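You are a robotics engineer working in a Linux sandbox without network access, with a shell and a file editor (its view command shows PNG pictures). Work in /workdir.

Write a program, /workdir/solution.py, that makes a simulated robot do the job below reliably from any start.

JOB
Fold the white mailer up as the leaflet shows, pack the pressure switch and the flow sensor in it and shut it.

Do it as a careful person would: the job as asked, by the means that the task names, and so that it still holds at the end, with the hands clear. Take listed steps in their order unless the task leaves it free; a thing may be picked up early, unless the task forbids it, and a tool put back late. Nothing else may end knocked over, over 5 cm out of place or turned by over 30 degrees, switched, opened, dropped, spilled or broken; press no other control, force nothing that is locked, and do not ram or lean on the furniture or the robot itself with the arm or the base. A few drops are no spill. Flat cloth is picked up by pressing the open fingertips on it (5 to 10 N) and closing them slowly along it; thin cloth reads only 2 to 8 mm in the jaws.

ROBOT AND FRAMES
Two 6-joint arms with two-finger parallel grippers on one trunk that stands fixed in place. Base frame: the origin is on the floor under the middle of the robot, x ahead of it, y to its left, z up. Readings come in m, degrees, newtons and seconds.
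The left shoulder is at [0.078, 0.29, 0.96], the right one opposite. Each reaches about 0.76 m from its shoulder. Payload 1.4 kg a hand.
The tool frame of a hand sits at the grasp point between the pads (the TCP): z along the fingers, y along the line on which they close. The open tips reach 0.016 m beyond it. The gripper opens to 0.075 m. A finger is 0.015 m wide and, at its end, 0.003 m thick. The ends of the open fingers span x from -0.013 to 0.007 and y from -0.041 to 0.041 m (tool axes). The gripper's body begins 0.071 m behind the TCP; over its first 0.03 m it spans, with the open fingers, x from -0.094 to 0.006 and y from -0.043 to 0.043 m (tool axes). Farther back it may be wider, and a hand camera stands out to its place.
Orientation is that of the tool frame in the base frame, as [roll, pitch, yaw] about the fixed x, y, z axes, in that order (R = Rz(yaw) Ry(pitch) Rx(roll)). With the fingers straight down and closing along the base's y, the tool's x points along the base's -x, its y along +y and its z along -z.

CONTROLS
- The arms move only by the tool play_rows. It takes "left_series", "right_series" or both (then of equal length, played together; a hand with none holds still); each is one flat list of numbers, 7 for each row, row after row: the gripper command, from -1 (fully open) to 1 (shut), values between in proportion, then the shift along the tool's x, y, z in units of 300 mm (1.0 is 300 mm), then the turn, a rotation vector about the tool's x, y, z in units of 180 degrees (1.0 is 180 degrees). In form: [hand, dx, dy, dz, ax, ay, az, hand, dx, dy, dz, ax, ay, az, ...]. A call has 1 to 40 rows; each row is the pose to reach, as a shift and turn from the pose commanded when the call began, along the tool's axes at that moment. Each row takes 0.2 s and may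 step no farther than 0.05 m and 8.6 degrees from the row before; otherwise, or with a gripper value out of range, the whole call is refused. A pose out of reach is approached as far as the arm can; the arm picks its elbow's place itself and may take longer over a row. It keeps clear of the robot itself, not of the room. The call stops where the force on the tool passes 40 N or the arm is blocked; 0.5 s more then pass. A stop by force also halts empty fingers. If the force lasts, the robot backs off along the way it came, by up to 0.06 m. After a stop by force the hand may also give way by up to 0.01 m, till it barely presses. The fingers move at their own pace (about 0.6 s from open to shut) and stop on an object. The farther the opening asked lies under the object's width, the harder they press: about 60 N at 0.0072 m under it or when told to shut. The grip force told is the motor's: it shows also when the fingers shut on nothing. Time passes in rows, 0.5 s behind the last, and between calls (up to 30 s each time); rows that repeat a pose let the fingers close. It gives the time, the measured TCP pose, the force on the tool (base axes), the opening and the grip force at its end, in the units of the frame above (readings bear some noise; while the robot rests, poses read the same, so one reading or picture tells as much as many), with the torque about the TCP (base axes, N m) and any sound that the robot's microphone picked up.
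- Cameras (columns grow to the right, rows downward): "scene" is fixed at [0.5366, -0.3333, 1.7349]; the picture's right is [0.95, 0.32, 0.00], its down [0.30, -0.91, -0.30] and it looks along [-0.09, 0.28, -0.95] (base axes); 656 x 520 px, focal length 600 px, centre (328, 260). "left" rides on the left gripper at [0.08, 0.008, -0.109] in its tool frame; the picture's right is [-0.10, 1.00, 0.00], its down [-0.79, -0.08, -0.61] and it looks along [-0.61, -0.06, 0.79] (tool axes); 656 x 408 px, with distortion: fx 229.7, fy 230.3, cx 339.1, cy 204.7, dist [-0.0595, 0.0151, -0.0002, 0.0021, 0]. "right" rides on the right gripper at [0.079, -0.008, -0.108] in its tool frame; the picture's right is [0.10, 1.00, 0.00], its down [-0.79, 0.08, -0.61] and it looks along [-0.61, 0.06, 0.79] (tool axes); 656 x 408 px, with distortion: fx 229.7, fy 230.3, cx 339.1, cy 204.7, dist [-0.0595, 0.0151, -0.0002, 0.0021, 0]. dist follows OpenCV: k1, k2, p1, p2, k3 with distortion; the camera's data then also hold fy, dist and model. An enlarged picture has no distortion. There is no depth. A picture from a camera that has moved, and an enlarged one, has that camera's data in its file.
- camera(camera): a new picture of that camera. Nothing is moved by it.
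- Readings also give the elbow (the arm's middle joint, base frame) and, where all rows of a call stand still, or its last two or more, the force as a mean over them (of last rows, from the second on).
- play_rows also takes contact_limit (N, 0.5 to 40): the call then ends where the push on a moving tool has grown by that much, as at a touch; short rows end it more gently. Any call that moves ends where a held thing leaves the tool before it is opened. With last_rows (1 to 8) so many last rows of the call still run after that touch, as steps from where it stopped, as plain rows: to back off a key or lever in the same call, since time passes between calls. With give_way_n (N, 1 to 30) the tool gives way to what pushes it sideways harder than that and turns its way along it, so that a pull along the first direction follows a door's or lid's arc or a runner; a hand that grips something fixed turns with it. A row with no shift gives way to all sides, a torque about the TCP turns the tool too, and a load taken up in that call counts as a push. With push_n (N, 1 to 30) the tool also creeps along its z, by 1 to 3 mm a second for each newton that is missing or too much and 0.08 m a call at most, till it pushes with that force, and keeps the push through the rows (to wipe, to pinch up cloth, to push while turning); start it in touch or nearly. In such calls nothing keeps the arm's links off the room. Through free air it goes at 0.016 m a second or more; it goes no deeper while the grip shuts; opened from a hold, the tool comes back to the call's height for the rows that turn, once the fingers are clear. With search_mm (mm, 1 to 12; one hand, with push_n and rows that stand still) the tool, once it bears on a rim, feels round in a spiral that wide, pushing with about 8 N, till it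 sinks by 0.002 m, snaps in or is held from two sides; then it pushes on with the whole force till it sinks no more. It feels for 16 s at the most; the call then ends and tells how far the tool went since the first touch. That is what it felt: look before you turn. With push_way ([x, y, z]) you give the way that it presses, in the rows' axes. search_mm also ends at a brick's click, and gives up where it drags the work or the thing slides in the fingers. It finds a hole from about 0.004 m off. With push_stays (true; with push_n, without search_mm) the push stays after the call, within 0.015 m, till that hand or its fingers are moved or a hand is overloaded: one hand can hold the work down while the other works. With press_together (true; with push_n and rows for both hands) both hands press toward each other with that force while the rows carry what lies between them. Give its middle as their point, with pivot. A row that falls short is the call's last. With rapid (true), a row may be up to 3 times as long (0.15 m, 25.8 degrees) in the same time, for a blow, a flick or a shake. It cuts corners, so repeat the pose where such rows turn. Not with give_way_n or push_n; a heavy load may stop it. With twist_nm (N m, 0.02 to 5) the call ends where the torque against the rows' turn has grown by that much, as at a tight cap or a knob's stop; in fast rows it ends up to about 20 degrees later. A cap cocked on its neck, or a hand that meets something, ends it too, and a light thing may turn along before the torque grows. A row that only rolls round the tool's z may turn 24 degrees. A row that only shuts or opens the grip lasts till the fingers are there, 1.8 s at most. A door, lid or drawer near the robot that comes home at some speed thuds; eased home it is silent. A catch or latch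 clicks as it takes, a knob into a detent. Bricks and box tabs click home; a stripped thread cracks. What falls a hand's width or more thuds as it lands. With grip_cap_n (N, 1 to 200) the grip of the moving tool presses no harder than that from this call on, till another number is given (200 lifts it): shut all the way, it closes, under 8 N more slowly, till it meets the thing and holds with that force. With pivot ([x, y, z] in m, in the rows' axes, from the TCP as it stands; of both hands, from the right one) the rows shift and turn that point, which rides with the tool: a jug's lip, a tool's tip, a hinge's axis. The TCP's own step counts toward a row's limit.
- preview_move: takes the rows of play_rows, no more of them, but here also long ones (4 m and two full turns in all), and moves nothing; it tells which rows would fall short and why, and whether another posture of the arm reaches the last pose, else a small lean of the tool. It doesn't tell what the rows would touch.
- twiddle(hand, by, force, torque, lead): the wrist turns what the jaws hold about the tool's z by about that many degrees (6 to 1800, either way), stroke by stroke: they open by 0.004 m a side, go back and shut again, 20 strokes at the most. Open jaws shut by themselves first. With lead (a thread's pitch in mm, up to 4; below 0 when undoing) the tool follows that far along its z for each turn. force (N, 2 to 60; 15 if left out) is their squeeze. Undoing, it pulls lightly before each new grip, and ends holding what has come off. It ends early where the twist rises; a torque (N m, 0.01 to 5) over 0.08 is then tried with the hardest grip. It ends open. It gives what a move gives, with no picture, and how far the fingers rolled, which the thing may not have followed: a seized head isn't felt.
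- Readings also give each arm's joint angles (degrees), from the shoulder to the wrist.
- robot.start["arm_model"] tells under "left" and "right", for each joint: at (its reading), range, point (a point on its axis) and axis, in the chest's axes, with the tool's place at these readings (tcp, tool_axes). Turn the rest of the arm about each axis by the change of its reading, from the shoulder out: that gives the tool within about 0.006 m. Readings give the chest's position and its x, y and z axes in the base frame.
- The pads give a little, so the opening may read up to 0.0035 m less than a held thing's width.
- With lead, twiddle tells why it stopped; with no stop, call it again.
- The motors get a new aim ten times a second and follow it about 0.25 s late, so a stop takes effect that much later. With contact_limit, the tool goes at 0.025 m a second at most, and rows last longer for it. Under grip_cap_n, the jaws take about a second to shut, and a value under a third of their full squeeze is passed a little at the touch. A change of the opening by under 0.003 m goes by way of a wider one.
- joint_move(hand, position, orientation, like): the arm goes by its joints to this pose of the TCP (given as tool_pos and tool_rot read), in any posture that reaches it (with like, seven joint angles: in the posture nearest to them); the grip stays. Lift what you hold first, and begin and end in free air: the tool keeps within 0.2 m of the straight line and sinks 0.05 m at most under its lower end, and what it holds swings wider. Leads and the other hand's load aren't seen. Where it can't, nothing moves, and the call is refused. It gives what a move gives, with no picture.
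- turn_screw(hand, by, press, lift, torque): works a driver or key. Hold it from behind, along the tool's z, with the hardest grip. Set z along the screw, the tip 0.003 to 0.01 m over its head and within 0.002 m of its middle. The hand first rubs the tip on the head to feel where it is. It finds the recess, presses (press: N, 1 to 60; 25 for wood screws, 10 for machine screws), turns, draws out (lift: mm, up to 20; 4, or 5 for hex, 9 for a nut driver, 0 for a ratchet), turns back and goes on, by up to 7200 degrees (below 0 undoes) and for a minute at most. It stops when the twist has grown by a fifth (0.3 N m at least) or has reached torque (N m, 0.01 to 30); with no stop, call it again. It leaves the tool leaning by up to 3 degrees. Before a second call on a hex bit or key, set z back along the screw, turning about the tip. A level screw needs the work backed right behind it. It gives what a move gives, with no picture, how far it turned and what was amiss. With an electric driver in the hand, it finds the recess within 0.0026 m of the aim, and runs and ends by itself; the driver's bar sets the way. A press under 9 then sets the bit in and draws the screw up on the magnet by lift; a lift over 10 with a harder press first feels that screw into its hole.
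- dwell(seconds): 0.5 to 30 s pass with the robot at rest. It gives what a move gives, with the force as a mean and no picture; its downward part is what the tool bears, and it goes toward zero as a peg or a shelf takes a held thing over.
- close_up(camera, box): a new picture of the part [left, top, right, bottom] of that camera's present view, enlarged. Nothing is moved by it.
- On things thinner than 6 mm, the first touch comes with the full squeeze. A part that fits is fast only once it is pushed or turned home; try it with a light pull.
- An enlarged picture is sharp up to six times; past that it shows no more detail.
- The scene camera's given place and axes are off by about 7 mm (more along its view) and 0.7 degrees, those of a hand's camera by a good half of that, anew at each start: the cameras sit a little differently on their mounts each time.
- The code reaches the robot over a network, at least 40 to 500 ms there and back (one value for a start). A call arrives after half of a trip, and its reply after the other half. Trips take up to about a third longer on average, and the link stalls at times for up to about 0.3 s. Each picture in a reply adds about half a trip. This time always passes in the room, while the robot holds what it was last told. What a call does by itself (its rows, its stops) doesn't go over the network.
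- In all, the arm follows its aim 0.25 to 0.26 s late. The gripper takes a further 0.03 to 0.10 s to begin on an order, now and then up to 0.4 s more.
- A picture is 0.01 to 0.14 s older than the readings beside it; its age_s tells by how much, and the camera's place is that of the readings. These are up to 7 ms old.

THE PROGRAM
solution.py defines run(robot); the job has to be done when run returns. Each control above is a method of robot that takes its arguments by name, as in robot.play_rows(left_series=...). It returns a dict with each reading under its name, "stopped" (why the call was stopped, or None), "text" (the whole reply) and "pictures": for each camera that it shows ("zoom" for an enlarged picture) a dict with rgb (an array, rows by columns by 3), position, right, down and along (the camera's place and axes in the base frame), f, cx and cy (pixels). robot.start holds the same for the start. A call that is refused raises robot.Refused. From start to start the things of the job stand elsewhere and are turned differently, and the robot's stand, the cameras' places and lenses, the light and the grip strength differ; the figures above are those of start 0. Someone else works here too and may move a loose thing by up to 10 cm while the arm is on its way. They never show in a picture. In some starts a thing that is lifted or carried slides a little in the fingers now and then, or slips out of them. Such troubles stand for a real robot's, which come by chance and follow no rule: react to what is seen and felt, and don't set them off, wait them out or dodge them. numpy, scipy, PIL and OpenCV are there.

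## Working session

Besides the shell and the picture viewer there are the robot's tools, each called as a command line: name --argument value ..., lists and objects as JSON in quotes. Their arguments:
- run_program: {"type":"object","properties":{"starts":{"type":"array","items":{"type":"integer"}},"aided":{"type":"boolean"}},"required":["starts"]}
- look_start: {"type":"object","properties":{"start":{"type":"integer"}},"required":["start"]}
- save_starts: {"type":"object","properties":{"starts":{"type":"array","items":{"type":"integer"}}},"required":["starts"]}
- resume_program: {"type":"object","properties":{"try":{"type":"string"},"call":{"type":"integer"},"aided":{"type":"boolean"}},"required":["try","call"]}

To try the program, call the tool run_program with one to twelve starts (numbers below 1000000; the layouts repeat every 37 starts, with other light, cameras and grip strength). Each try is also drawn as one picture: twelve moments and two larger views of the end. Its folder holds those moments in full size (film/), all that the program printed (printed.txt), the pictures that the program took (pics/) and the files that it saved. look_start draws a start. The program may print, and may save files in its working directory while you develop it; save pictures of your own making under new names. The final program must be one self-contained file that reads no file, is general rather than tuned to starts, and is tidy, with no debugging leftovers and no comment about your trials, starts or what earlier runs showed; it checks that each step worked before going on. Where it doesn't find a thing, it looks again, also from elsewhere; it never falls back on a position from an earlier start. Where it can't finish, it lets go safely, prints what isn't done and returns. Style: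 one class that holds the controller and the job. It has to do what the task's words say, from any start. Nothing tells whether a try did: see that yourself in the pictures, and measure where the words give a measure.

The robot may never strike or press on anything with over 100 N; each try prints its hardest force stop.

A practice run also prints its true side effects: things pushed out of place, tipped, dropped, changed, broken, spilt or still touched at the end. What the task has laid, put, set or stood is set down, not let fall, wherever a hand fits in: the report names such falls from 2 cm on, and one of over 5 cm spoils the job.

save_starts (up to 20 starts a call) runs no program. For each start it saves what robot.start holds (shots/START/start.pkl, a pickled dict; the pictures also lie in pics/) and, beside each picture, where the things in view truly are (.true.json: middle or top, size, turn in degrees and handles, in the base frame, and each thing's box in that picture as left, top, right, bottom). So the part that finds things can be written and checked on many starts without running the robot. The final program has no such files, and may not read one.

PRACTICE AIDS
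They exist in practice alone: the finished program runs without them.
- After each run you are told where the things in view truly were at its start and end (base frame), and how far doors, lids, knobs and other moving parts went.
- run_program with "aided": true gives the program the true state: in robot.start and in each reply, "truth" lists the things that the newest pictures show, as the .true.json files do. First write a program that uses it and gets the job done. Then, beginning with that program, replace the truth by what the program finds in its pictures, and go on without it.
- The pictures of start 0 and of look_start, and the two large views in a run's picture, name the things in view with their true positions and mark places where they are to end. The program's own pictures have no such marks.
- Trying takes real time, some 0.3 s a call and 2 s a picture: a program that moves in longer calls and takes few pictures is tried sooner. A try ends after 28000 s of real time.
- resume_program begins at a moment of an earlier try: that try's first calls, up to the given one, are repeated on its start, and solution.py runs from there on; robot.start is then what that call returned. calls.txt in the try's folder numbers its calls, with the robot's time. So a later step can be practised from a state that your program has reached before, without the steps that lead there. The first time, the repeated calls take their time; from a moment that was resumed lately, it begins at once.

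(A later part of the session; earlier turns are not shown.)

run_program --starts '[116,118,120,127,130,131,132,135,136,138,144,147]'

```text
start 116: the program ran to its end; ended at 791 s after 293 calls; force stops 0; side effects: none; picture: runs/136_start116/film.png
truly, at the start (base frame, m): white mailer middle [0.422, 0.037, 0.741], turned -45.0 degrees; pressure switch middle [0.649, -0.204, 0.754], turned -11.0 degrees; white mailer inside top [0.424, 0.04, 0.743], turned -45.0 degrees; flow sensor middle [0.674, -0.118, 0.754], turned -21.0 degrees; white mailer left inner wall middle [0.301, 0.16, 0.741], turned to -0.0 degrees (shut 90.0, open 0.0); white mailer left lid wing middle [0.469, 0.213, 0.741], turned to 0.0 degrees (shut 90.0, open 0.0); white mailer left back ear middle [0.405, 0.165, 0.741], turned to 0.0 degrees (shut 90.0, open 0.0); white mailer left wall top middle [0.322, 0.138, 0.741], turned to -0.0 degrees (shut 90.0, open 0.0); white mailer left outer wall middle [0.344, 0.116, 0.741], turned to -0.0 degrees (shut 90.0, open 0.0)
truly, at the end (base frame, m): white mailer middle [0.503, 0.019, 0.741], turned -85.0 degrees; white mailer left front ear middle [0.467, 0.097, 0.768], turned to 89.4 degrees (shut 90.0, open 0.0); white mailer left wall top middle [0.497, 0.099, 0.797], turned to 81.3 degrees (shut 90.0, open 0.0); white mailer left outer wall middle [0.496, 0.102, 0.769], turned to 89.6 degrees (shut 90.0, open 0.0); white mailer left inner wall middle [0.497, 0.095, 0.771], turned to 97.8 degrees (shut 90.0, open 0.0); white mailer left lid wing middle [0.499, 0.086, 0.775], turned to 103.3 degrees (shut 90.0, open 0.0); white mailer right front ear middle [0.48, -0.063, 0.768], turned to 89.4 degrees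 (shut 90.0, open 0.0); white mailer right wall top middle [0.51, -0.061, 0.797], turned to 80.4 degrees (shut 90.0, open 0.0)
truly, parts that move: white mailer left inner wall turns from 90 (shut) to 0 (open) degrees: -0 at the start, -0 to 107.4 on the way, 97.8 at the end; white mailer left lid wing turns from 90 (shut) to 0 (open) degrees: 0 at the start, -0.2 to 172 on the way, 103.3 at the end; white mailer left back ear turns from 90 (shut) to 0 (open) degrees: 0 at the start, -0.4 to 91.2 on the way, 89.4 at the end; white mailer left wall top turns from 90 (shut) to 0 (open) degrees: -0 at the start, -0.1 to 99.1 on the way, 81.3 at the end; white mailer left outer wall turns from 90 (shut) to 0 (open) degrees: -0 at the start, -0 to 90.4 on the way, 89.6 at the end; white mailer right front ear turns from 90 (shut) to 0 (open) degrees: -0 at the start, -0.9 to 90 on the way, 89.4 at the end; white mailer front wall turns from 90 (shut) to 0 (open) degrees: 0 at the start, 0 to 92.8 on the way, 89.1 at the end; white mailer left front ear turns from 90 (shut) to 0 (open) degrees: -0 at the start, -0.5 to 91.2 on the way, 89.4 at the end
The mailer is folded, packed and shut.

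start 118: the program ran to its end; ended at 937 s after 327 calls; force stops 0; side effects: none; picture: runs/136_start118/film.png
truly, at the start (base frame, m): white mailer middle [0.301, 0.007, 0.741], turned -45.0 degrees; pressure switch middle [0.628, -0.179, 0.754], turned -7.0 degrees; white mailer inside top [0.304, 0.01, 0.743], turned -45.0 degrees; flow sensor middle [0.646, -0.091, 0.754], turned -17.0 degrees; white mailer left back ear middle [0.283, 0.134, 0.741], turned to 0.0 degrees (shut 90.0, open 0.0); white mailer left lid wing middle [0.346, 0.183, 0.741], turned to 0.0 degrees (shut 90.0, open 0.0); white mailer back wall middle [0.357, 0.063, 0.741], turned to -0.0 degrees (shut 90.0, open 0.0); white mailer lid middle [0.411, 0.118, 0.741], turned to -0.0 degrees (shut 90.0, open 0.0); white mailer left outer wall middle [0.222, 0.085, 0.741], turned to -0.0 degrees (shut 90.0, open 0.0); white mailer left wall top middle [0.2, 0.107, 0.741], turned to -0.0 degrees (shut 90.0, open 0.0); white mailer right front ear middle [0.319, -0.12, 0.741], turned to -0.0 degrees (shut 90.0, open 0.0); white mailer left inner wall middle [0.179, 0.128, 0.741], turned to -0.0 degrees (shut 90.0, open 0.0); white mailer tuck flap middle [0.463, 0.17, 0.741], turned to -0.0 degrees (shut 90.0, open 0.0); white mailer right outer wall middle [0.38, -0.071, 0.741], turned to -0.0 degrees (shut 90.0, open 0.0); white mailer left front ear middle [0.174, 0.024, 0.741], turned to -0.0 degrees (shut 90.0, open 0.0); white mailer front wall middle [0.245, -0.049, 0.741], turned to 0.0 degrees (shut 90.0, open 0.0)
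truly, at the end (base frame, m): white mailer middle [0.484, -0.066, 0.741], turned -97.0 degrees; white mailer right front ear middle [0.444, -0.142, 0.768], turned to 89.4 degrees (shut 90.0, open 0.0); white mailer right wall top middle [0.474, -0.146, 0.797], turned to 79.9 degrees (shut 90.0, open 0.0); white mailer right outer wall middle [0.473, -0.149, 0.769], turned to 89.6 degrees (shut 90.0, open 0.0); white mailer right inner wall middle [0.474, -0.142, 0.771], turned to 99.2 degrees (shut 90.0, open 0.0); white mailer right lid wing middle [0.479, -0.133, 0.775], turned to 103.3 degrees (shut 90.0, open 0.0); white mailer right back ear middle [0.503, -0.149, 0.768], turned to 89.4 degrees (shut 90.0, open 0.0); white mailer front wall middle [0.433, -0.059, 0.769], turned to 89.5 degrees (shut 90.0, open 0.0); white mailer tuck flap middle [0.437, -0.06, 0.768], turned to 84.4 degrees (shut 90.0, open 0.0); white mailer lid middle [0.487, -0.067, 0.794], turned to 94.7 degrees (shut 90.0, open 0.0); mailer leaflet middle [0.658, 0.3, 0.873], turned -31.0 degrees
truly, parts that move: white mailer left back ear turns from 90 (shut) to 0 (open) degrees: 0 at the start, 0 to 92.4 on the way, 89.4 at the end; white mailer left lid wing turns from 90 (shut) to 0 (open) degrees: 0 at the start, -0.1 to 172 on the way, 103.3 at the end; white mailer back wall turns from 90 (shut) to 0 (open) degrees: -0 at the start, -0.1 to 94.4 on the way, 87.9 at the end; white mailer lid turns from 90 (shut) to 0 (open) degrees: -0 at the start, -9.5 to 94.7 on the way, 94.7 at the end; white mailer left outer wall turns from 90 (shut) to 0 (open) degrees: -0 at the start, -0 to 90.3 on the way, 89.5 at the end; white mailer left wall top turns from 90 (shut) to 0 (open) degrees: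 -0 at the start, -0 to 98.7 on the way, 80.9 at the end; white mailer right front ear turns from 90 (shut) to 0 (open) degrees: -0 at the start, -1.1 to 89.7 on the way, 89.4 at the end; white mailer left inner wall turns from 90 (shut) to 0 (open) degrees: -0 at the start, -0 to 109 on the way, 98.3 at the end
The mailer is folded, packed and shut.

start 120: the program ran to its end; ended at 883 s after 333 calls; force stops 0; side effects: none; picture: runs/136_start120/film.png
truly, at the start (base frame, m): white mailer middle [0.337, 0.155, 0.741], turned -79.0 degrees; pressure switch middle [0.514, -0.062, 0.754], turned -113.0 degrees; white mailer inside top [0.341, 0.156, 0.743], turned -79.0 degrees; flow sensor middle [0.593, -0.104, 0.754], turned -123.0 degrees; white mailer left outer wall middle [0.316, 0.264, 0.741], turned to -0.0 degrees (shut 90.0, open 0.0); white mailer left wall top middle [0.31, 0.295, 0.741], turned to -0.0 degrees (shut 90.0, open 0.0); white mailer left back ear middle [0.394, 0.27, 0.741], turned to 0.0 degrees (shut 90.0, open 0.0); white mailer left front ear middle [0.241, 0.241, 0.741], turned to -0.0 degrees (shut 90.0, open 0.0); white mailer back wall middle [0.415, 0.17, 0.741], turned to -0.0 degrees (shut 90.0, open 0.0); white mailer front wall middle [0.259, 0.141, 0.741], turned to 0.0 degrees (shut 90.0, open 0.0); white mailer left inner wall middle [0.305, 0.324, 0.741], turned to -0.0 degrees (shut 90.0, open 0.0); white mailer left lid wing middle [0.474, 0.275, 0.741], turned to 0.0 degrees (shut 90.0, open 0.0); white mailer lid middle [0.49, 0.185, 0.741], turned to -0.0 degrees (shut 90.0, open 0.0); white mailer right outer wall middle [0.357, 0.046, 0.741], turned to -0.0 degrees (shut 90.0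, open 0.0); white mailer right back ear middle [0.432, 0.069, 0.741], turned to 0.0 degrees (shut 90.0, open 0.0); white mailer right front ear middle [0.28, 0.04, 0.741], turned to -0.0 degrees (shut 90.0, open 0.0)
truly, at the end (base frame, m): white mailer middle [0.481, 0.134, 0.741], turned -77.0 degrees; white mailer left wall top middle [0.464, 0.212, 0.797], turned to 80.0 degrees (shut 90.0, open 0.0); white mailer left outer wall middle [0.463, 0.215, 0.769], turned to 89.6 degrees (shut 90.0, open 0.0); white mailer left inner wall middle [0.465, 0.208, 0.771], turned to 99.1 degrees (shut 90.0, open 0.0); white mailer left lid wing middle [0.469, 0.2, 0.775], turned to 103.3 degrees (shut 90.0, open 0.0); white mailer front wall middle [0.431, 0.123, 0.769], turned to 90.4 degrees (shut 90.0, open 0.0); white mailer tuck flap middle [0.434, 0.123, 0.768], turned to 86.2 degrees (shut 90.0, open 0.0); white mailer lid middle [0.483, 0.134, 0.794], turned to 93.1 degrees (shut 90.0, open 0.0); mailer leaflet middle [0.614, 0.457, 0.873], turned -62.0 degrees; white mailer back wall middle [0.532, 0.145, 0.769], turned to 89.5 degrees (shut 90.0, open 0.0); white mailer right lid wing middle [0.498, 0.068, 0.775], turned to 103.2 degrees (shut 90.0, open 0.0); white mailer right front ear middle [0.471, 0.049, 0.767], turned to 89.5 degrees (shut 90.0, open 0.0); white mailer right wall top middle [0.499, 0.055, 0.797], turned to 80.2 degrees (shut 90.0, open 0.0); white mailer right inner wall middle [0.498, 0.059, 0.771], turned to 99.0 degrees (shut 90.0, open 0.0)
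truly, parts that move: white mailer left outer wall turns from 90 (shut) to 0 (open) degrees: -0 at the start, -0 to 90 on the way, 89.6 at the end; white mailer left wall top turns from 90 (shut) to 0 (open) degrees: -0 at the start, -0 to 92.7 on the way, 80 at the end; white mailer left back ear turns from 90 (shut) to 0 (open) degrees: 0 at the start, -0.1 to 90.2 on the way, 89.4 at the end; white mailer left front ear turns from 90 (shut) to 0 (open) degrees: -0 at the start, -0.8 to 89.9 on the way, 89.4 at the end; white mailer back wall turns from 90 (shut) to 0 (open) degrees: -0 at the start, -0.1 to 91.4 on the way, 89.5 at the end; white mailer front wall turns from 90 (shut) to 0 (open) degrees: 0 at the start, 0 to 92.8 on the way, 90.4 at the end; white mailer left inner wall turns from 90 (shut) to 0 (open) degrees: -0 at the start, -0 to 108.7 on the way, 99.1 at the end; white mailer left lid wing turns from 90 (shut) to 0 (open) degrees: 0 at the start, -0.4 to 172 on the way, 103.3 at the end
The mailer is folded, packed and shut.

start 127: the program ran to its end; ended at 845 s after 356 calls; force stops 0; side effects: none; picture: runs/136_start127/film.png
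truly, at the start (base frame, m): white mailer middle [0.345, 0.082, 0.741], turned -43.0 degrees; pressure switch middle [0.598, -0.049, 0.754], turned -84.0 degrees; white mailer inside top [0.347, 0.085, 0.743], turned -43.0 degrees; flow sensor middle [0.688, -0.048, 0.754], turned -94.0 degrees; white mailer left outer wall middle [0.263, 0.157, 0.741], turned to -0.0 degrees (shut 90.0, open 0.0); white mailer left wall top middle [0.241, 0.178, 0.741], turned to -0.0 degrees (shut 90.0, open 0.0); white mailer left back ear middle [0.322, 0.208, 0.741], turned to 0.0 degrees (shut 90.0, open 0.0); white mailer left inner wall middle [0.219, 0.199, 0.741], turned to -0.0 degrees (shut 90.0, open 0.0); white mailer left front ear middle [0.217, 0.095, 0.741], turned to -0.0 degrees (shut 90.0, open 0.0); white mailer back wall middle [0.398, 0.14, 0.741], turned to -0.0 degrees (shut 90.0, open 0.0); white mailer left lid wing middle [0.384, 0.26, 0.741], turned to 0.0 degrees (shut 90.0, open 0.0); white mailer front wall middle [0.291, 0.024, 0.741], turned to 0.0 degrees (shut 90.0, open 0.0); white mailer lid middle [0.451, 0.197, 0.741], turned to -0.0 degrees (shut 90.0, open 0.0); white mailer right back ear middle [0.472, 0.069, 0.741], turned to 0.0 degrees (shut 90.0, open 0.0); white mailer right outer wall middle [0.426, 0.006, 0.741], turned to -0.0 degrees (shut 90.0, open 0.0); white mailer tuck flap middle [0.501, 0.251, 0.741], turned to -0.0 degrees (shut 90.0, open 0.0)
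truly, at the end (base frame, m): white mailer middle [0.467, 0.023, 0.741], turned -94.0 degrees; white mailer left front ear middle [0.442, 0.105, 0.768], turned to 89.4 degrees (shut 90.0, open 0.0); white mailer left wall top middle [0.472, 0.103, 0.797], turned to 82.0 degrees (shut 90.0, open 0.0); white mailer left outer wall middle [0.472, 0.107, 0.769], turned to 89.5 degrees (shut 90.0, open 0.0); white mailer left inner wall middle [0.471, 0.099, 0.771], turned to 97.1 degrees (shut 90.0, open 0.0); white mailer left lid wing middle [0.472, 0.09, 0.775], turned to 103.3 degrees (shut 90.0, open 0.0); white mailer right front ear middle [0.432, -0.055, 0.768], turned to 89.4 degrees (shut 90.0, open 0.0); white mailer right wall top middle [0.462, -0.057, 0.797], turned to 79.8 degrees (shut 90.0, open 0.0); white mailer right outer wall middle [0.461, -0.06, 0.769], turned to 89.6 degrees (shut 90.0, open 0.0); white mailer front wall middle [0.415, 0.026, 0.769], turned to 89.3 degrees (shut 90.0, open 0.0); white mailer tuck flap middle [0.418, 0.026, 0.768], turned to 87.3 degrees (shut 90.0, open 0.0); white mailer right inner wall middle [0.462, -0.053, 0.771], turned to 99.4 degrees (shut 90.0, open 0.0); white mailer right lid wing middle [0.464, -0.044, 0.775], turned to 103.3 degrees (shut 90.0, open 0.0); white mailer lid middle [0.468, 0.023, 0.794], turned to 92.1 degrees (shut 90.0, open 0.0); mailer leaflet middle [0.678, 0.338, 0.873], turned -51.0 degrees
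truly, parts that move: white mailer left outer wall turns from 90 (shut) to 0 (open) degrees: -0 at the start, -0 to 90 on the way, 89.5 at the end; white mailer left wall top turns from 90 (shut) to 0 (open) degrees: -0 at the start, -0 to 98.6 on the way, 82 at the end; white mailer left back ear turns from 90 (shut) to 0 (open) degrees: 0 at the start, -0.4 to 90.3 on the way, 89.5 at the end; white mailer left inner wall turns from 90 (shut) to 0 (open) degrees: -0 at the start, -0 to 108.4 on the way, 97.1 at the end; white mailer left front ear turns from 90 (shut) to 0 (open) degrees: -0 at the start, -0.9 to 89.8 on the way, 89.4 at the end; white mailer back wall turns from 90 (shut) to 0 (open) degrees: -0 at the start, -0 to 115.2 on the way, 90.6 at the end; white mailer left lid wing turns from 90 (shut) to 0 (open) degrees: 0 at the start, -0.9 to 172 on the way, 103.3 at the end; white mailer front wall turns from 90 (shut) to 0 (open) degrees: 0 at the start, 0 to 92.8 on the way, 89.3 at the end
The mailer is folded, packed and shut.

start 130: the program ran to its end; ended at 960 s after 378 calls; force stops 1, the hardest at 42 N; side effects: none; picture: runs/136_start130/film.png
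truly, at the start (base frame, m): white mailer middle [0.364, 0.011, 0.741], turned 23.0 degrees; pressure switch middle [0.593, -0.02, 0.754], turned -151.0 degrees; white mailer inside top [0.362, 0.015, 0.743], turned 23.0 degrees; flow sensor middle [0.631, -0.101, 0.754], turned -161.0 degrees; white mailer back wall middle [0.333, 0.084, 0.741], turned to -0.0 degrees (shut 90.0, open 0.0); white mailer lid middle [0.303, 0.155, 0.741], turned to -0.0 degrees (shut 90.0, open 0.0); white mailer left back ear middle [0.239, 0.043, 0.741], turned to 0.0 degrees (shut 90.0, open 0.0); white mailer left lid wing middle [0.218, 0.12, 0.741], turned to 0.0 degrees (shut 90.0, open 0.0); white mailer right back ear middle [0.428, 0.122, 0.741], turned to 0.0 degrees (shut 90.0, open 0.0); white mailer left front ear middle [0.299, -0.1, 0.741], turned to -0.0 degrees (shut 90.0, open 0.0); white mailer left outer wall middle [0.261, -0.032, 0.741], turned to -0.0 degrees (shut 90.0, open 0.0); white mailer right lid wing middle [0.388, 0.191, 0.741], turned to 0.0 degrees (shut 90.0, open 0.0); white mailer tuck flap middle [0.274, 0.223, 0.741], turned to -0.0 degrees (shut 90.0, open 0.0); white mailer left wall top middle [0.233, -0.044, 0.741], turned to -0.0 degrees (shut 90.0, open 0.0); white mailer right outer wall middle [0.466, 0.054, 0.741], turned to -0.0 degrees (shut 90.0, open 0.0); white mailer front wall middle [0.394, -0.061, 0.741], turned to 0.0 degrees (shut 90.0, open 0.0)
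truly, at the end (base frame, m): white mailer middle [0.427, -0.032, 0.741], turned -96.0 degrees; white mailer right wall top middle [0.418, -0.112, 0.797], turned to 81.1 degrees (shut 90.0, open 0.0); white mailer right front ear middle [0.389, -0.109, 0.768], turned to 89.4 degrees (shut 90.0, open 0.0); white mailer right outer wall middle [0.418, -0.115, 0.769], turned to 89.5 degrees (shut 90.0, open 0.0); white mailer right inner wall middle [0.419, -0.108, 0.771], turned to 98.1 degrees (shut 90.0, open 0.0); white mailer right lid wing middle [0.421, -0.099, 0.775], turned to 103.3 degrees (shut 90.0, open 0.0); mailer leaflet middle [0.594, 0.333, 0.873], turned -40.0 degrees; white mailer front wall middle [0.375, -0.027, 0.769], turned to 89.3 degrees (shut 90.0, open 0.0); white mailer tuck flap middle [0.378, -0.027, 0.768], turned to 87.3 degrees (shut 90.0, open 0.0); white mailer left front ear middle [0.406, 0.051, 0.768], turned to 89.4 degrees (shut 90.0, open 0.0); white mailer left wall top middle [0.435, 0.048, 0.797], turned to 81.2 degrees (shut 90.0, open 0.0); white mailer lid middle [0.428, -0.032, 0.794], turned to 92.1 degrees (shut 90.0, open 0.0); white mailer left outer wall middle [0.435, 0.051, 0.769], turned to 89.5 degrees (shut 90.0, open 0.0); white mailer left inner wall middle [0.435, 0.044, 0.771], turned to 98.0 degrees (shut 90.0, open 0.0); white mailer left lid wing middle [0.435, 0.035, 0.775], turned to 103.3 degrees (shut 90.0, open 0.0)
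truly, parts that move: white mailer back wall turns from 90 (shut) to 0 (open) degrees: -0 at the start, -0 to 136.7 on the way, 90.6 at the end; white mailer lid turns from 90 (shut) to 0 (open) degrees: -0 at the start, -10.2 to 92.1 on the way, 92.1 at the end; white mailer left back ear turns from 90 (shut) to 0 (open) degrees: 0 at the start, -1.8 to 92.7 on the way, 89.4 at the end; white mailer left lid wing turns from 90 (shut) to 0 (open) degrees: 0 at the start, -0.5 to 172 on the way, 103.3 at the end; white mailer right back ear turns from 90 (shut) to 0 (open) degrees: 0 at the start, -2.3 to 89.6 on the way, 89.4 at the end; white mailer left front ear turns from 90 (shut) to 0 (open) degrees: -0 at the start, -1.1 to 90.1 on the way, 89.4 at the end; white mailer left outer wall turns from 90 (shut) to 0 (open) degrees: -0 at the start, -0.1 to 90 on the way, 89.5 at the end; white mailer right lid wing turns from 90 (shut) to 0 (open) degrees: 0 at the start, 0 to 172 on the way, 103.3 at the end
Trying to fold the back wall up: stopped in row 40 (left hand): the force on the tool passed its limit at 42 N (the readings are from after the stop); the commanded pose is now the measured one.
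Trying to raise the right wall: the side wall did not come up.
The mailer is folded, packed and shut.

start 131: the program ran to its end; ended at 1484 s after 563 calls; force stops 0; side effects: none; picture: runs/136_start131/film.png
truly, at the start (base frame, m): white mailer middle [0.482, 0.092, 0.741], turned -17.0 degrees; pressure switch middle [0.738, -0.186, 0.754], turned 65.0 degrees; white mailer inside top [0.483, 0.096, 0.743], turned -17.0 degrees; flow sensor middle [0.66, -0.141, 0.754], turned 55.0 degrees; white mailer left wall top middle [0.346, 0.133, 0.741], turned to -0.0 degrees (shut 90.0, open 0.0); white mailer left inner wall middle [0.317, 0.142, 0.741], turned to -0.0 degrees (shut 90.0, open 0.0); white mailer left outer wall middle [0.375, 0.124, 0.741], turned to -0.0 degrees (shut 90.0, open 0.0); white mailer left front ear middle [0.361, 0.048, 0.741], turned to -0.0 degrees (shut 90.0, open 0.0); white mailer left back ear middle [0.406, 0.196, 0.741], turned to 0.0 degrees (shut 90.0, open 0.0); white mailer front wall middle [0.459, 0.017, 0.741], turned to 0.0 degrees (shut 90.0, open 0.0); white mailer back wall middle [0.505, 0.168, 0.741], turned to -0.0 degrees (shut 90.0, open 0.0); white mailer left lid wing middle [0.439, 0.269, 0.741], turned to 0.0 degrees (shut 90.0, open 0.0); white mailer lid middle [0.527, 0.242, 0.741], turned to -0.0 degrees (shut 90.0, open 0.0); white mailer right front ear middle [0.557, -0.012, 0.741], turned to -0.0 degrees (shut 90.0, open 0.0); white mailer right outer wall middle [0.588, 0.06, 0.741], turned to -0.0 degrees (shut 90.0, open 0.0); white mailer right back ear middle [0.602, 0.136, 0.741], turned to 0.0 degrees (shut 90.0, open 0.0)
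truly, at the end (base frame, m): white mailer middle [0.516, 0.043, 0.741], turned -82.0 degrees; white mailer left wall top middle [0.504, 0.122, 0.797], turned to 80.5 degrees (shut 90.0, open 0.0); white mailer left outer wall middle [0.504, 0.126, 0.769], turned to 89.6 degrees (shut 90.0, open 0.0); white mailer left inner wall middle [0.505, 0.119, 0.771], turned to 98.7 degrees (shut 90.0, open 0.0); white mailer left lid wing middle [0.509, 0.11, 0.775], turned to 103.3 degrees (shut 90.0, open 0.0); white mailer front wall middle [0.465, 0.036, 0.769], turned to 91.1 degrees (shut 90.0, open 0.0); white mailer tuck flap middle [0.469, 0.036, 0.768], turned to 85.6 degrees (shut 90.0, open 0.0)
truly, parts that move: white mailer left wall top turns from 90 (shut) to 0 (open) degrees: -0 at the start, -0 to 94.4 on the way, 80.5 at the end; white mailer left inner wall turns from 90 (shut) to 0 (open) degrees: -0 at the start, -0 to 107.8 on the way, 98.7 at the end; white mailer left outer wall turns from 90 (shut) to 0 (open) degrees: -0 at the start, -0 to 90.1 on the way, 89.6 at the end; white mailer left front ear turns from 90 (shut) to 0 (open) degrees: -0 at the start, -1.1 to 91.6 on the way, 89.5 at the end; white mailer left back ear turns from 90 (shut) to 0 (open) degrees: 0 at the start, -0.6 to 92.9 on the way, 89.5 at the end; white mailer front wall turns from 90 (shut) to 0 (open) degrees: 0 at the start, 0 to 92.8 on the way, 91.1 at the end; white mailer back wall turns from 90 (shut) to 0 (open) degrees: -0 at the start, -0 to 91.4 on the way, 88.9 at the end; white mailer left lid wing turns from 90 (shut) to 0 (open) degrees: 0 at the start, -0.2 to 172 on the way, 103.3 at the end
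Trying to find the mailer: the right camera did not make the blank out.
Trying to find the mailer: the right camera did not make the blank out.
Trying to fold the wings in and shut the lid: the lid does not stay shut.
Trying to fold the wings in and shut the lid: the mailer has been moved.
Trying to fold the wings in and shut the lid: the mailer has been moved.
Trying to fold the wings in and shut the lid: the mailer has been moved.
Trying to fold the wings in and shut the lid: the mailer has been moved.
Trying to fold the wings in and shut the lid: the mailer has been moved.
The mailer is folded, packed and shut.

start 132: the program ran to its end; ended at 954 s after 330 calls; force stops 0; side effects: none; picture: runs/136_start132/film.png
truly, at the start (base frame, m): white mailer middle [0.272, 0.122, 0.741], turned -20.0 degrees; pressure switch middle [0.673, -0.01, 0.754], turned 109.0 degrees; white mailer inside top [0.273, 0.126, 0.743], turned -20.0 degrees; flow sensor middle [0.586, -0.033, 0.754], turned 99.0 degrees; white mailer right front ear middle [0.341, 0.013, 0.741], turned to -0.0 degrees (shut 90.0, open 0.0); white mailer lid middle [0.326, 0.268, 0.741], turned to -0.0 degrees (shut 90.0, open 0.0); white mailer back wall middle [0.3, 0.196, 0.741], turned to -0.0 degrees (shut 90.0, open 0.0); white mailer right lid wing middle [0.413, 0.237, 0.741], turned to 0.0 degrees (shut 90.0, open 0.0); white mailer tuck flap middle [0.352, 0.337, 0.741], turned to -0.0 degrees (shut 90.0, open 0.0); white mailer right back ear middle [0.395, 0.159, 0.741], turned to 0.0 degrees (shut 90.0, open 0.0); white mailer left lid wing middle [0.241, 0.301, 0.741], turned to 0.0 degrees (shut 90.0, open 0.0); white mailer front wall middle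 [0.244, 0.048, 0.741], turned to 0.0 degrees (shut 90.0, open 0.0); white mailer left back ear middle [0.203, 0.23, 0.741], turned to 0.0 degrees (shut 90.0, open 0.0); white mailer right wall top middle [0.405, 0.072, 0.741], turned to -0.0 degrees (shut 90.0, open 0.0); white mailer right outer wall middle [0.376, 0.083, 0.741], turned to -0.0 degrees (shut 90.0, open 0.0); white mailer right inner wall middle [0.433, 0.062, 0.741], turned to -0.0 degrees (shut 90.0, open 0.0)
truly, at the end (base frame, m): white mailer middle [0.451, 0.059, 0.741], turned -88.0 degrees; mailer leaflet middle [0.504, 0.486, 0.873], turned -49.0 degrees; white mailer left front ear middle [0.419, 0.138, 0.768], turned to 89.4 degrees (shut 90.0, open 0.0); white mailer left wall top middle [0.448, 0.139, 0.797], turned to 80.5 degrees (shut 90.0, open 0.0); white mailer left outer wall middle [0.448, 0.143, 0.769], turned to 89.6 degrees (shut 90.0, open 0.0); white mailer left inner wall middle [0.448, 0.135, 0.771], turned to 98.7 degrees (shut 90.0, open 0.0); white mailer left lid wing middle [0.45, 0.126, 0.775], turned to 103.3 degrees (shut 90.0, open 0.0); white mailer front wall middle [0.399, 0.057, 0.769], turned to 89.5 degrees (shut 90.0, open 0.0); white mailer tuck flap middle [0.402, 0.057, 0.768], turned to 87.7 degrees (shut 90.0, open 0.0); white mailer lid middle [0.452, 0.059, 0.794], turned to 91.8 degrees (shut 90.0, open 0.0); white mailer right wall top middle [0.454, -0.021, 0.797], turned to 82.1 degrees (shut 90.0, open 0.0); white mailer right outer wall middle [0.454, -0.024, 0.769], turned to 89.5 degrees (shut 90.0, open 0.0)
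truly, parts that move: white mailer right front ear turns from 90 (shut) to 0 (open) degrees: -0 at the start, -1.2 to 89.8 on the way, 89.4 at the end; white mailer lid turns from 90 (shut) to 0 (open) degrees: -0 at the start, -10.5 to 91.8 on the way, 91.8 at the end; white mailer back wall turns from 90 (shut) to 0 (open) degrees: -0 at the start, -0 to 92.7 on the way, 90.9 at the end; white mailer right lid wing turns from 90 (shut) to 0 (open) degrees: 0 at the start, 0 to 172 on the way, 103.3 at the end; white mailer tuck flap turns from 90 (shut) to 0 (open) degrees: -0 at the start, -0 to 111.5 on the way, 87.7 at the end; white mailer right back ear turns from 90 (shut) to 0 (open) degrees: 0 at the start, -1 to 89.8 on the way, 89.4 at the end; white mailer left lid wing turns from 90 (shut) to 0 (open) degrees: 0 at the start, -0.4 to 172 on the way, 103.3 at the end; white mailer front wall turns from 90 (shut) to 0 (open) degrees: 0 at the start, 0 to 92.8 on the way, 89.5 at the end
The mailer is folded, packed and shut.

start 135: the program ran to its end; ended at 1138 s after 411 calls; force stops 0; side effects: none; picture: runs/136_start135/film.png
truly, at the start (base frame, m): white mailer middle [0.344, -0.118, 0.741], turned -121.0 degrees; pressure switch middle [0.512, -0.513, 0.754], turned 111.0 degrees; white mailer inside top [0.348, -0.12, 0.743], turned -121.0 degrees; flow sensor middle [0.426, -0.539, 0.754], turned 101.0 degrees; white mailer front wall middle [0.277, -0.078, 0.741], turned to 0.0 degrees (shut 90.0, open 0.0); white mailer left front ear middle [0.33, 0.009, 0.741], turned to -0.0 degrees (shut 90.0, open 0.0); white mailer left outer wall middle [0.401, -0.023, 0.741], turned to -0.0 degrees (shut 90.0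, open 0.0); white mailer right front ear middle [0.225, -0.166, 0.741], turned to -0.0 degrees (shut 90.0, open 0.0); white mailer left wall top middle [0.417, 0.003, 0.741], turned to -0.0 degrees (shut 90.0, open 0.0); white mailer left inner wall middle [0.432, 0.029, 0.741], turned to -0.0 degrees (shut 90.0, open 0.0); white mailer right outer wall middle [0.287, -0.214, 0.741], turned to -0.0 degrees (shut 90.0, open 0.0); white mailer back wall middle [0.412, -0.159, 0.741], turned to -0.0 degrees (shut 90.0, open 0.0); white mailer left back ear middle [0.463, -0.07, 0.741], turned to 0.0 degrees (shut 90.0, open 0.0); white mailer right wall top middle [0.271, -0.24, 0.741], turned to -0.0 degrees (shut 90.0, open 0.0); white mailer right back ear middle [0.358, -0.246, 0.741], turned to 0.0 degrees (shut 90.0, open 0.0); white mailer right inner wall middle [0.256, -0.266, 0.741], turned to -0.0 degrees (shut 90.0, open 0.0)
truly, at the end (base frame, m): white mailer middle [0.452, -0.102, 0.741], turned -96.0 degrees; white mailer right front ear middle [0.414, -0.178, 0.768], turned to 89.4 degrees (shut 90.0, open 0.0); white mailer right wall top middle [0.444, -0.181, 0.797], turned to 80.2 degrees (shut 90.0, open 0.0); calibration tray middle [0.467, -0.529, 0.746], turned 107.0 degrees; white mailer right outer wall middle [0.443, -0.185, 0.769], turned to 89.6 degrees (shut 90.0, open 0.0); white mailer right inner wall middle [0.444, -0.178, 0.771], turned to 99.0 degrees (shut 90.0, open 0.0); white mailer right lid wing middle [0.446, -0.169, 0.775], turned to 103.3 degrees (shut 90.0, open 0.0); white mailer front wall middle [0.401, -0.096, 0.769], turned to 89.2 degrees (shut 90.0, open 0.0); white mailer tuck flap middle [0.404, -0.096, 0.768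], turned to 87.7 degrees (shut 90.0, open 0.0); white mailer lid middle [0.453, -0.102, 0.794], turned to 91.8 degrees (shut 90.0, open 0.0); white mailer back wall middle [0.503, -0.107, 0.769], turned to 90.9 degrees (shut 90.0, open 0.0)
truly, parts that move: white mailer front wall turns from 90 (shut) to 0 (open) degrees: 0 at the start, 0 to 92.8 on the way, 89.2 at the end; white mailer left front ear turns from 90 (shut) to 0 (open) degrees: -0 at the start, -0.7 to 90.8 on the way, 89.4 at the end; white mailer left outer wall turns from 90 (shut) to 0 (open) degrees: -0 at the start, -0.1 to 89.9 on the way, 89.6 at the end; white mailer right front ear turns from 90 (shut) to 0 (open) degrees: -0 at the start, -0.7 to 89.9 on the way, 89.4 at the end; white mailer left wall top turns from 90 (shut) to 0 (open) degrees: -0 at the start, -0.3 to 98.7 on the way, 80.9 at the end; white mailer left inner wall turns from 90 (shut) to 0 (open) degrees: -0 at the start, -0 to 108.9 on the way, 98.3 at the end; white mailer right outer wall turns from 90 (shut) to 0 (open) degrees: -0 at the start, -0.1 to 90.4 on the way, 89.6 at the end; white mailer back wall turns from 90 (shut) to 0 (open) degrees: -0 at the start, -0.1 to 92.8 on the way, 90.9 at the end
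Trying to roll and lock the right wall: the front wall does not stay upright.
Trying to roll and lock the right wall: the front wall does not stay upright.
The mailer is folded, packed and shut.

start 136: the program ran to its end; ended at 848 s after 332 calls; force stops 0; side effects: none; picture: runs/136_start136/film.png
truly, at the start (base frame, m): white mailer middle [0.362, 0.096, 0.741], turned 48.0 degrees; pressure switch middle [0.573, -0.092, 0.754], turned 77.0 degrees; white mailer inside top [0.359, 0.098, 0.743], turned 48.0 degrees; flow sensor middle [0.487, -0.065, 0.754], turned 67.0 degrees; white mailer back wall middle [0.303, 0.149, 0.741], turned to -0.0 degrees (shut 90.0, open 0.0); white mailer lid middle [0.246, 0.201, 0.741], turned to -0.0 degrees (shut 90.0, open 0.0); white mailer left back ear middle [0.235, 0.072, 0.741], turned to 0.0 degrees (shut 90.0, open 0.0); white mailer right back ear middle [0.373, 0.223, 0.741], turned to 0.0 degrees (shut 90.0, open 0.0); white mailer left lid wing middle [0.184, 0.134, 0.741], turned to 0.0 degrees (shut 90.0, open 0.0); white mailer right lid wing middle [0.308, 0.269, 0.741], turned to 0.0 degrees (shut 90.0, open 0.0); white mailer left outer wall middle [0.287, 0.014, 0.741], turned to -0.0 degrees (shut 90.0, open 0.0); white mailer right outer wall middle [0.437, 0.177, 0.741], turned to -0.0 degrees (shut 90.0, open 0.0); white mailer tuck flap middle [0.192, 0.251, 0.741], turned to -0.0 degrees (shut 90.0, open 0.0); white mailer left wall top middle [0.266, -0.009, 0.741], turned to -0.0 degrees (shut 90.0, open 0.0); white mailer front wall middle [0.42, 0.042, 0.741], turned to 0.0 degrees (shut 90.0, open 0.0); white mailer right wall top middle [0.457, 0.2,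 0.741], turned to -0.0 degrees (shut 90.0, open 0.0)
truly, at the end (base frame, m): white mailer middle [0.376, -0.007, 0.741], turned -99.0 degrees; white mailer inside top [0.38, -0.007, 0.743], turned -99.0 degrees; mailer leaflet middle [0.534, 0.417, 0.873], turned -43.0 degrees; white mailer right wall top middle [0.363, -0.086, 0.797], turned to 81.1 degrees (shut 90.0, open 0.0); white mailer right front ear middle [0.334, -0.081, 0.768], turned to 89.4 degrees (shut 90.0, open 0.0); white mailer right outer wall middle [0.363, -0.089, 0.769], turned to 89.6 degrees (shut 90.0, open 0.0); white mailer right inner wall middle [0.364, -0.082, 0.771], turned to 98.1 degrees (shut 90.0, open 0.0); white mailer right lid wing middle [0.366, -0.074, 0.775], turned to 103.3 degrees (shut 90.0, open 0.0); white mailer left front ear middle [0.359, 0.077, 0.768], turned to 89.4 degrees (shut 90.0, open 0.0); white mailer left wall top middle [0.389, 0.072, 0.797], turned to 88.0 degrees (shut 90.0, open 0.0); white mailer left outer wall middle [0.389, 0.076, 0.769], turned to 89.5 degrees (shut 90.0, open 0.0); white mailer left inner wall middle [0.388, 0.069, 0.77], turned to 91.2 degrees (shut 90.0, open 0.0); white mailer left lid wing middle [0.388, 0.06, 0.775], turned to 103.3 degrees (shut 90.0, open 0.0); white mailer lid middle [0.377, -0.007, 0.794], turned to 91.7 degrees (shut 90.0, open 0.0); white mailer front wall middle [0.325, 0.001, 0.769], turned to 89.1 degrees (shut 90.0, open 0.0); white mailer tuck flap middle [0.328, 0.001, 0.768], turned to 87.8 degrees (shut 90.0, open 0.0)
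truly, parts that move: white mailer back wall turns from 90 (shut) to 0 (open) degrees: -0 at the start, -0.1 to 91.4 on the way, 90.9 at the end; white mailer lid turns from 90 (shut) to 0 (open) degrees: -0 at the start, -8 to 91.7 on the way, 91.7 at the end; white mailer left back ear turns from 90 (shut) to 0 (open) degrees: 0 at the start, -0.1 to 90 on the way, 89.4 at the end; white mailer right back ear turns from 90 (shut) to 0 (open) degrees: 0 at the start, -1.1 to 90 on the way, 89.4 at the end; white mailer left lid wing turns from 90 (shut) to 0 (open) degrees: 0 at the start, -0.1 to 172 on the way, 103.3 at the end; white mailer right lid wing turns from 90 (shut) to 0 (open) degrees: 0 at the start, -0.3 to 172 on the way, 103.3 at the end; white mailer left outer wall turns from 90 (shut) to 0 (open) degrees: -0 at the start, -0.1 to 90.3 on the way, 89.5 at the end; white mailer right outer wall turns from 90 (shut) to 0 (open) degrees: -0 at the start, -0.1 to 90.4 on the way, 89.6 at the end
The mailer is folded, packed and shut.

start 138: the program ran to its end; ended at 1178 s after 419 calls; force stops 1, the hardest at 40 N; side effects: none; picture: runs/136_start138/film.png
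truly, at the start (base frame, m): white mailer middle [0.35, 0.16, 0.741], turned -7.0 degrees; pressure switch middle [0.57, -0.089, 0.754], turned 43.0 degrees; white mailer inside top [0.351, 0.164, 0.743], turned -7.0 degrees; flow sensor middle [0.514, -0.018, 0.754], turned 33.0 degrees; white mailer back wall middle [0.36, 0.238, 0.741], turned to -0.0 degrees (shut 90.0, open 0.0); white mailer left back ear middle [0.258, 0.249, 0.741], turned to 0.0 degrees (shut 90.0, open 0.0); white mailer lid middle [0.369, 0.315, 0.741], turned to -0.0 degrees (shut 90.0, open 0.0); white mailer left outer wall middle [0.24, 0.173, 0.741], turned to -0.0 degrees (shut 90.0, open 0.0); white mailer left lid wing middle [0.278, 0.327, 0.741], turned to 0.0 degrees (shut 90.0, open 0.0); white mailer left wall top middle [0.209, 0.177, 0.741], turned to -0.0 degrees (shut 90.0, open 0.0); white mailer right back ear middle [0.461, 0.224, 0.741], turned to 0.0 degrees (shut 90.0, open 0.0); white mailer front wall middle [0.341, 0.082, 0.741], turned to 0.0 degrees (shut 90.0, open 0.0); white mailer right outer wall middle [0.46, 0.146, 0.741], turned to -0.0 degrees (shut 90.0, open 0.0); white mailer right lid wing middle [0.461, 0.304, 0.741], turned to 0.0 degrees (shut 90.0, open 0.0); white mailer left inner wall middle [0.18, 0.181, 0.741], turned to -0.0 degrees (shut 90.0, open 0.0); white mailer left front ear middle [0.239, 0.095, 0.741], turned to -0.0 degrees (shut 90.0, open 0.0)
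truly, at the end (base frame, m): white mailer middle [0.436, 0.184, 0.741], turned -54.0 degrees; pressure switch middle [0.453, 0.158, 0.753], turned 36.0 degrees; flow sensor middle [0.415, 0.2, 0.753], turned 37.0 degrees; white mailer left lid wing middle [0.405, 0.245, 0.834], turned to 103.6 degrees (shut 90.0, open 0.0); white mailer left wall top middle [0.388, 0.248, 0.797], turned to 79.6 degrees (shut 90.0, open 0.0); white mailer left outer wall middle [0.386, 0.251, 0.769], turned to 89.6 degrees (shut 90.0, open 0.0); white mailer left front ear middle [0.364, 0.23, 0.768], turned to 89.4 degrees (shut 90.0, open 0.0); white mailer left inner wall middle [0.391, 0.245, 0.771], turned to 99.5 degrees (shut 90.0, open 0.0); white mailer tuck flap middle [0.424, 0.175, 0.89], turned to 57.0 degrees (shut 90.0, open 0.0); white mailer lid middle [0.459, 0.201, 0.842], turned to 23.3 degrees (shut 90.0, open 0.0); white mailer front wall middle [0.394, 0.153, 0.769], turned to 88.0 degrees (shut 90.0, open 0.0); white mailer back wall middle [0.477, 0.214, 0.769], turned to 91.4 degrees (shut 90.0, open 0.0); mailer leaflet middle [0.54, 0.55, 0.873], turned -37.0 degrees; white mailer right lid wing middle [0.485, 0.136, 0.834], turned to 103.2 degrees (shut 90.0, open 0.0); white mailer right wall top middle [0.483, 0.119, 0.797], turned to 82.7 degrees (shut 90.0, open 0.0); white mailer right inner wall middle [0.481, 0.122, 0.771], turned to 96.5 degrees (shut 90.0, open 0.0)
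truly, parts that move: white mailer back wall turns from 90 (shut) to 0 (open) degrees: -0 at the start, -0 to 91.7 on the way, 91.4 at the end; white mailer left back ear turns from 90 (shut) to 0 (open) degrees: 0 at the start, -0.3 to 92.3 on the way, 89.5 at the end; white mailer lid turns from 90 (shut) to 0 (open) degrees: -0 at the start, -10 to 42.6 on the way, 23.3 at the end; white mailer left outer wall turns from 90 (shut) to 0 (open) degrees: -0 at the start, -0 to 90.3 on the way, 89.6 at the end; white mailer left lid wing turns from 90 (shut) to 0 (open) degrees: 0 at the start, -0.1 to 172 on the way, 103.6 at the end; white mailer left wall top turns from 90 (shut) to 0 (open) degrees: -0 at the start, -0.1 to 98.9 on the way, 79.6 at the end; white mailer right back ear turns from 90 (shut) to 0 (open) degrees: 0 at the start, -0.9 to 89.8 on the way, 89.4 at the end; white mailer front wall turns from 90 (shut) to 0 (open) degrees: 0 at the start, 0 to 92.8 on the way, 88 at the end
Trying to fold the front wall up: stopped in row 5 (left hand): the force on the tool passed its limit at 40 N (the readings are from after the stop); the commanded pose is now the measured one.
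Trying to fold the wings in and shut the lid: a place is out of reach.
Trying to fold the wings in and shut the lid: a place is out of reach.
Trying to fold the wings in and shut the lid: a place is out of reach.
Trying to fold the wings in and shut the lid: a place is out of reach.
Trying to fold the wings in and shut the lid: a place is out of reach.
Trying to fold the wings in and shut the lid: a place is out of reach.
Trying to fold the wings in and shut the lid: a place is out of reach.
Not done: fold the wings in and shut the lid.

start 144: the program ran to its end; ended at 1073 s after 422 calls; force stops 0; side effects: none; picture: runs/136_start144/film.png
truly, at the start (base frame, m): white mailer middle [0.291, 0.109, 0.741], turned -83.0 degrees; pressure switch middle [0.49, -0.194, 0.754], turned -64.0 degrees; white mailer inside top [0.295, 0.109, 0.743], turned -83.0 degrees; flow sensor middle [0.573, -0.162, 0.754], turned -74.0 degrees; white mailer back wall middle [0.37, 0.118, 0.741], turned to -0.0 degrees (shut 90.0, open 0.0); white mailer left outer wall middle [0.278, 0.219, 0.741], turned to -0.0 degrees (shut 90.0, open 0.0); white mailer left back ear middle [0.356, 0.22, 0.741], turned to 0.0 degrees (shut 90.0, open 0.0); white mailer front wall middle [0.213, 0.099, 0.741], turned to 0.0 degrees (shut 90.0, open 0.0); white mailer left wall top middle [0.274, 0.25, 0.741], turned to -0.0 degrees (shut 90.0, open 0.0); white mailer left front ear middle [0.202, 0.201, 0.741], turned to -0.0 degrees (shut 90.0, open 0.0); white mailer left inner wall middle [0.271, 0.279, 0.741], turned to -0.0 degrees (shut 90.0, open 0.0); white mailer right outer wall middle [0.304, -0.001, 0.741], turned to -0.0 degrees (shut 90.0,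 open 0.0); white mailer lid middle [0.446, 0.128, 0.741], turned to -0.0 degrees (shut 90.0, open 0.0); white mailer right back ear middle [0.38, 0.017, 0.741], turned to 0.0 degrees (shut 90.0, open 0.0); white mailer left lid wing middle [0.436, 0.219, 0.741], turned to 0.0 degrees (shut 90.0, open 0.0); white mailer right front ear middle [0.226, -0.002, 0.741], turned to -0.0 degrees (shut 90.0, open 0.0)
truly, at the end (base frame, m): white mailer middle [0.45, 0.011, 0.741], turned -90.0 degrees; mailer leaflet middle [0.538, 0.383, 0.873], turned -56.0 degrees; white mailer left front ear middle [0.421, 0.092, 0.768], turned to 89.4 degrees (shut 90.0, open 0.0); white mailer left wall top middle [0.45, 0.092, 0.797], turned to 80.3 degrees (shut 90.0, open 0.0); white mailer left outer wall middle [0.45, 0.095, 0.769], turned to 89.6 degrees (shut 90.0, open 0.0); white mailer right front ear middle [0.421, -0.069, 0.768], turned to 89.4 degrees (shut 90.0, open 0.0); white mailer left inner wall middle [0.45, 0.088, 0.771], turned to 98.8 degrees (shut 90.0, open 0.0); white mailer right wall top middle [0.451, -0.069, 0.797], turned to 79.9 degrees (shut 90.0, open 0.0); white mailer left lid wing middle [0.452, 0.079, 0.775], turned to 103.3 degrees (shut 90.0, open 0.0); white mailer right outer wall middle [0.451, -0.072, 0.769], turned to 89.6 degrees (shut 90.0, open 0.0); white mailer right inner wall middle [0.451, -0.065, 0.771], turned to 99.2 degrees (shut 90.0, open 0.0); white mailer right lid wing middle [0.452, -0.056, 0.775], turned to 103.3 degrees (shut 90.0, open 0.0); calibration tray middle [0.541, -0.131, 0.746], turned -69.0 degrees; white mailer front wall middle [0.399, 0.011, 0.769], turned to 89.8 degrees (shut 90.0, open 0.0); white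 mailer tuck flap middle [0.402, 0.011, 0.768], turned to 87.2 degrees (shut 90.0, open 0.0)
truly, parts that move: white mailer back wall turns from 90 (shut) to 0 (open) degrees: -0 at the start, -0.1 to 91.8 on the way, 90.5 at the end; white mailer left outer wall turns from 90 (shut) to 0 (open) degrees: -0 at the start, -0 to 90.3 on the way, 89.6 at the end; white mailer left back ear turns from 90 (shut) to 0 (open) degrees: 0 at the start, 0 to 90.6 on the way, 89.4 at the end; white mailer front wall turns from 90 (shut) to 0 (open) degrees: 0 at the start, 0 to 92.8 on the way, 89.8 at the end; white mailer left wall top turns from 90 (shut) to 0 (open) degrees: -0 at the start, -0 to 98.5 on the way, 80.3 at the end; white mailer left front ear turns from 90 (shut) to 0 (open) degrees: -0 at the start, -1.1 to 89.9 on the way, 89.4 at the end; white mailer left inner wall turns from 90 (shut) to 0 (open) degrees: -0 at the start, -0 to 108.3 on the way, 98.8 at the end; white mailer right outer wall turns from 90 (shut) to 0 (open) degrees: -0 at the start, -0.1 to 90 on the way, 89.6 at the end
Trying to fold the front wall up: the back wall did not come up.
The mailer is folded, packed and shut.

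start 147: the program ran to its end; ended at 902 s after 315 calls; force stops 0; side effects: none; picture: runs/136_start147/film.png
truly, at the start (base frame, m): white mailer middle [0.337, 0.054, 0.741], turned -45.0 degrees; pressure switch middle [0.709, -0.084, 0.754], turned 133.0 degrees; white mailer inside top [0.339, 0.057, 0.743], turned -45.0 degrees; flow sensor middle [0.639, -0.14, 0.754], turned 123.0 degrees; white mailer right front ear middle [0.354, -0.073, 0.741], turned to -0.0 degrees (shut 90.0, open 0.0); white mailer left back ear middle [0.319, 0.181, 0.741], turned to 0.0 degrees (shut 90.0, open 0.0); white mailer left outer wall middle [0.258, 0.133, 0.741], turned to -0.0 degrees (shut 90.0, open 0.0); white mailer left wall top middle [0.236, 0.155, 0.741], turned to -0.0 degrees (shut 90.0, open 0.0); white mailer right inner wall middle [0.458, -0.068, 0.741], turned to -0.0 degrees (shut 90.0, open 0.0); white mailer right wall top middle [0.437, -0.046, 0.741], turned to -0.0 degrees (shut 90.0, open 0.0); white mailer right outer wall middle [0.415, -0.024, 0.741], turned to -0.0 degrees (shut 90.0, open 0.0); white mailer back wall middle [0.393, 0.11, 0.741], turned to -0.0 degrees (shut 90.0, open 0.0); white mailer left inner wall middle [0.215, 0.176, 0.741], turned to -0.0 degrees (shut 90.0, open 0.0); white mailer left front ear middle [0.209, 0.072, 0.741], turned to -0.0 degrees (shut 90.0, open 0.0); white mailer left lid wing middle [0.383, 0.23, 0.741], turned to 0.0 degrees (shut 90.0, open 0.0); white mailer front wall middle [0.281, -0.001, 0.741], turned to 0.0 degrees (shut 90.0, open 0.0)
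truly, at the end (base frame, m): white mailer middle [0.533, 0.036, 0.741], turned -82.0 degrees; white mailer inside top [0.537, 0.037, 0.743], turned -82.0 degrees; mailer leaflet middle [0.614, 0.404, 0.873], turned -60.0 degrees; white mailer left wall top middle [0.522, 0.116, 0.797], turned to 83.1 degrees (shut 90.0, open 0.0); white mailer left outer wall middle [0.522, 0.119, 0.769], turned to 89.5 degrees (shut 90.0, open 0.0); white mailer left inner wall middle [0.523, 0.112, 0.771], turned to 96.1 degrees (shut 90.0, open 0.0); white mailer left lid wing middle [0.527, 0.103, 0.775], turned to 103.3 degrees (shut 90.0, open 0.0)
truly, parts that move: white mailer right front ear turns from 90 (shut) to 0 (open) degrees: -0 at the start, -0.6 to 90 on the way, 89.5 at the end; white mailer left back ear turns from 90 (shut) to 0 (open) degrees: 0 at the start, -0.3 to 91 on the way, 89.4 at the end; white mailer left outer wall turns from 90 (shut) to 0 (open) degrees: -0 at the start, -0 to 90.2 on the way, 89.5 at the end; white mailer left wall top turns from 90 (shut) to 0 (open) degrees: -0 at the start, -0 to 98.6 on the way, 83.1 at the end; white mailer right inner wall turns from 90 (shut) to 0 (open) degrees: -0 at the start, -0 to 111.4 on the way, 99.3 at the end; white mailer right wall top turns from 90 (shut) to 0 (open) degrees: -0 at the start, -0.4 to 98.7 on the way, 79.8 at the end; white mailer right outer wall turns from 90 (shut) to 0 (open) degrees: -0 at the start, -0.1 to 90.4 on the way, 89.6 at the end; white mailer back wall turns from 90 (shut) to 0 (open) degrees: -0 at the start, -0.1 to 91.4 on the way, 89.5 at the end
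The mailer is folded, packed and shut.
```

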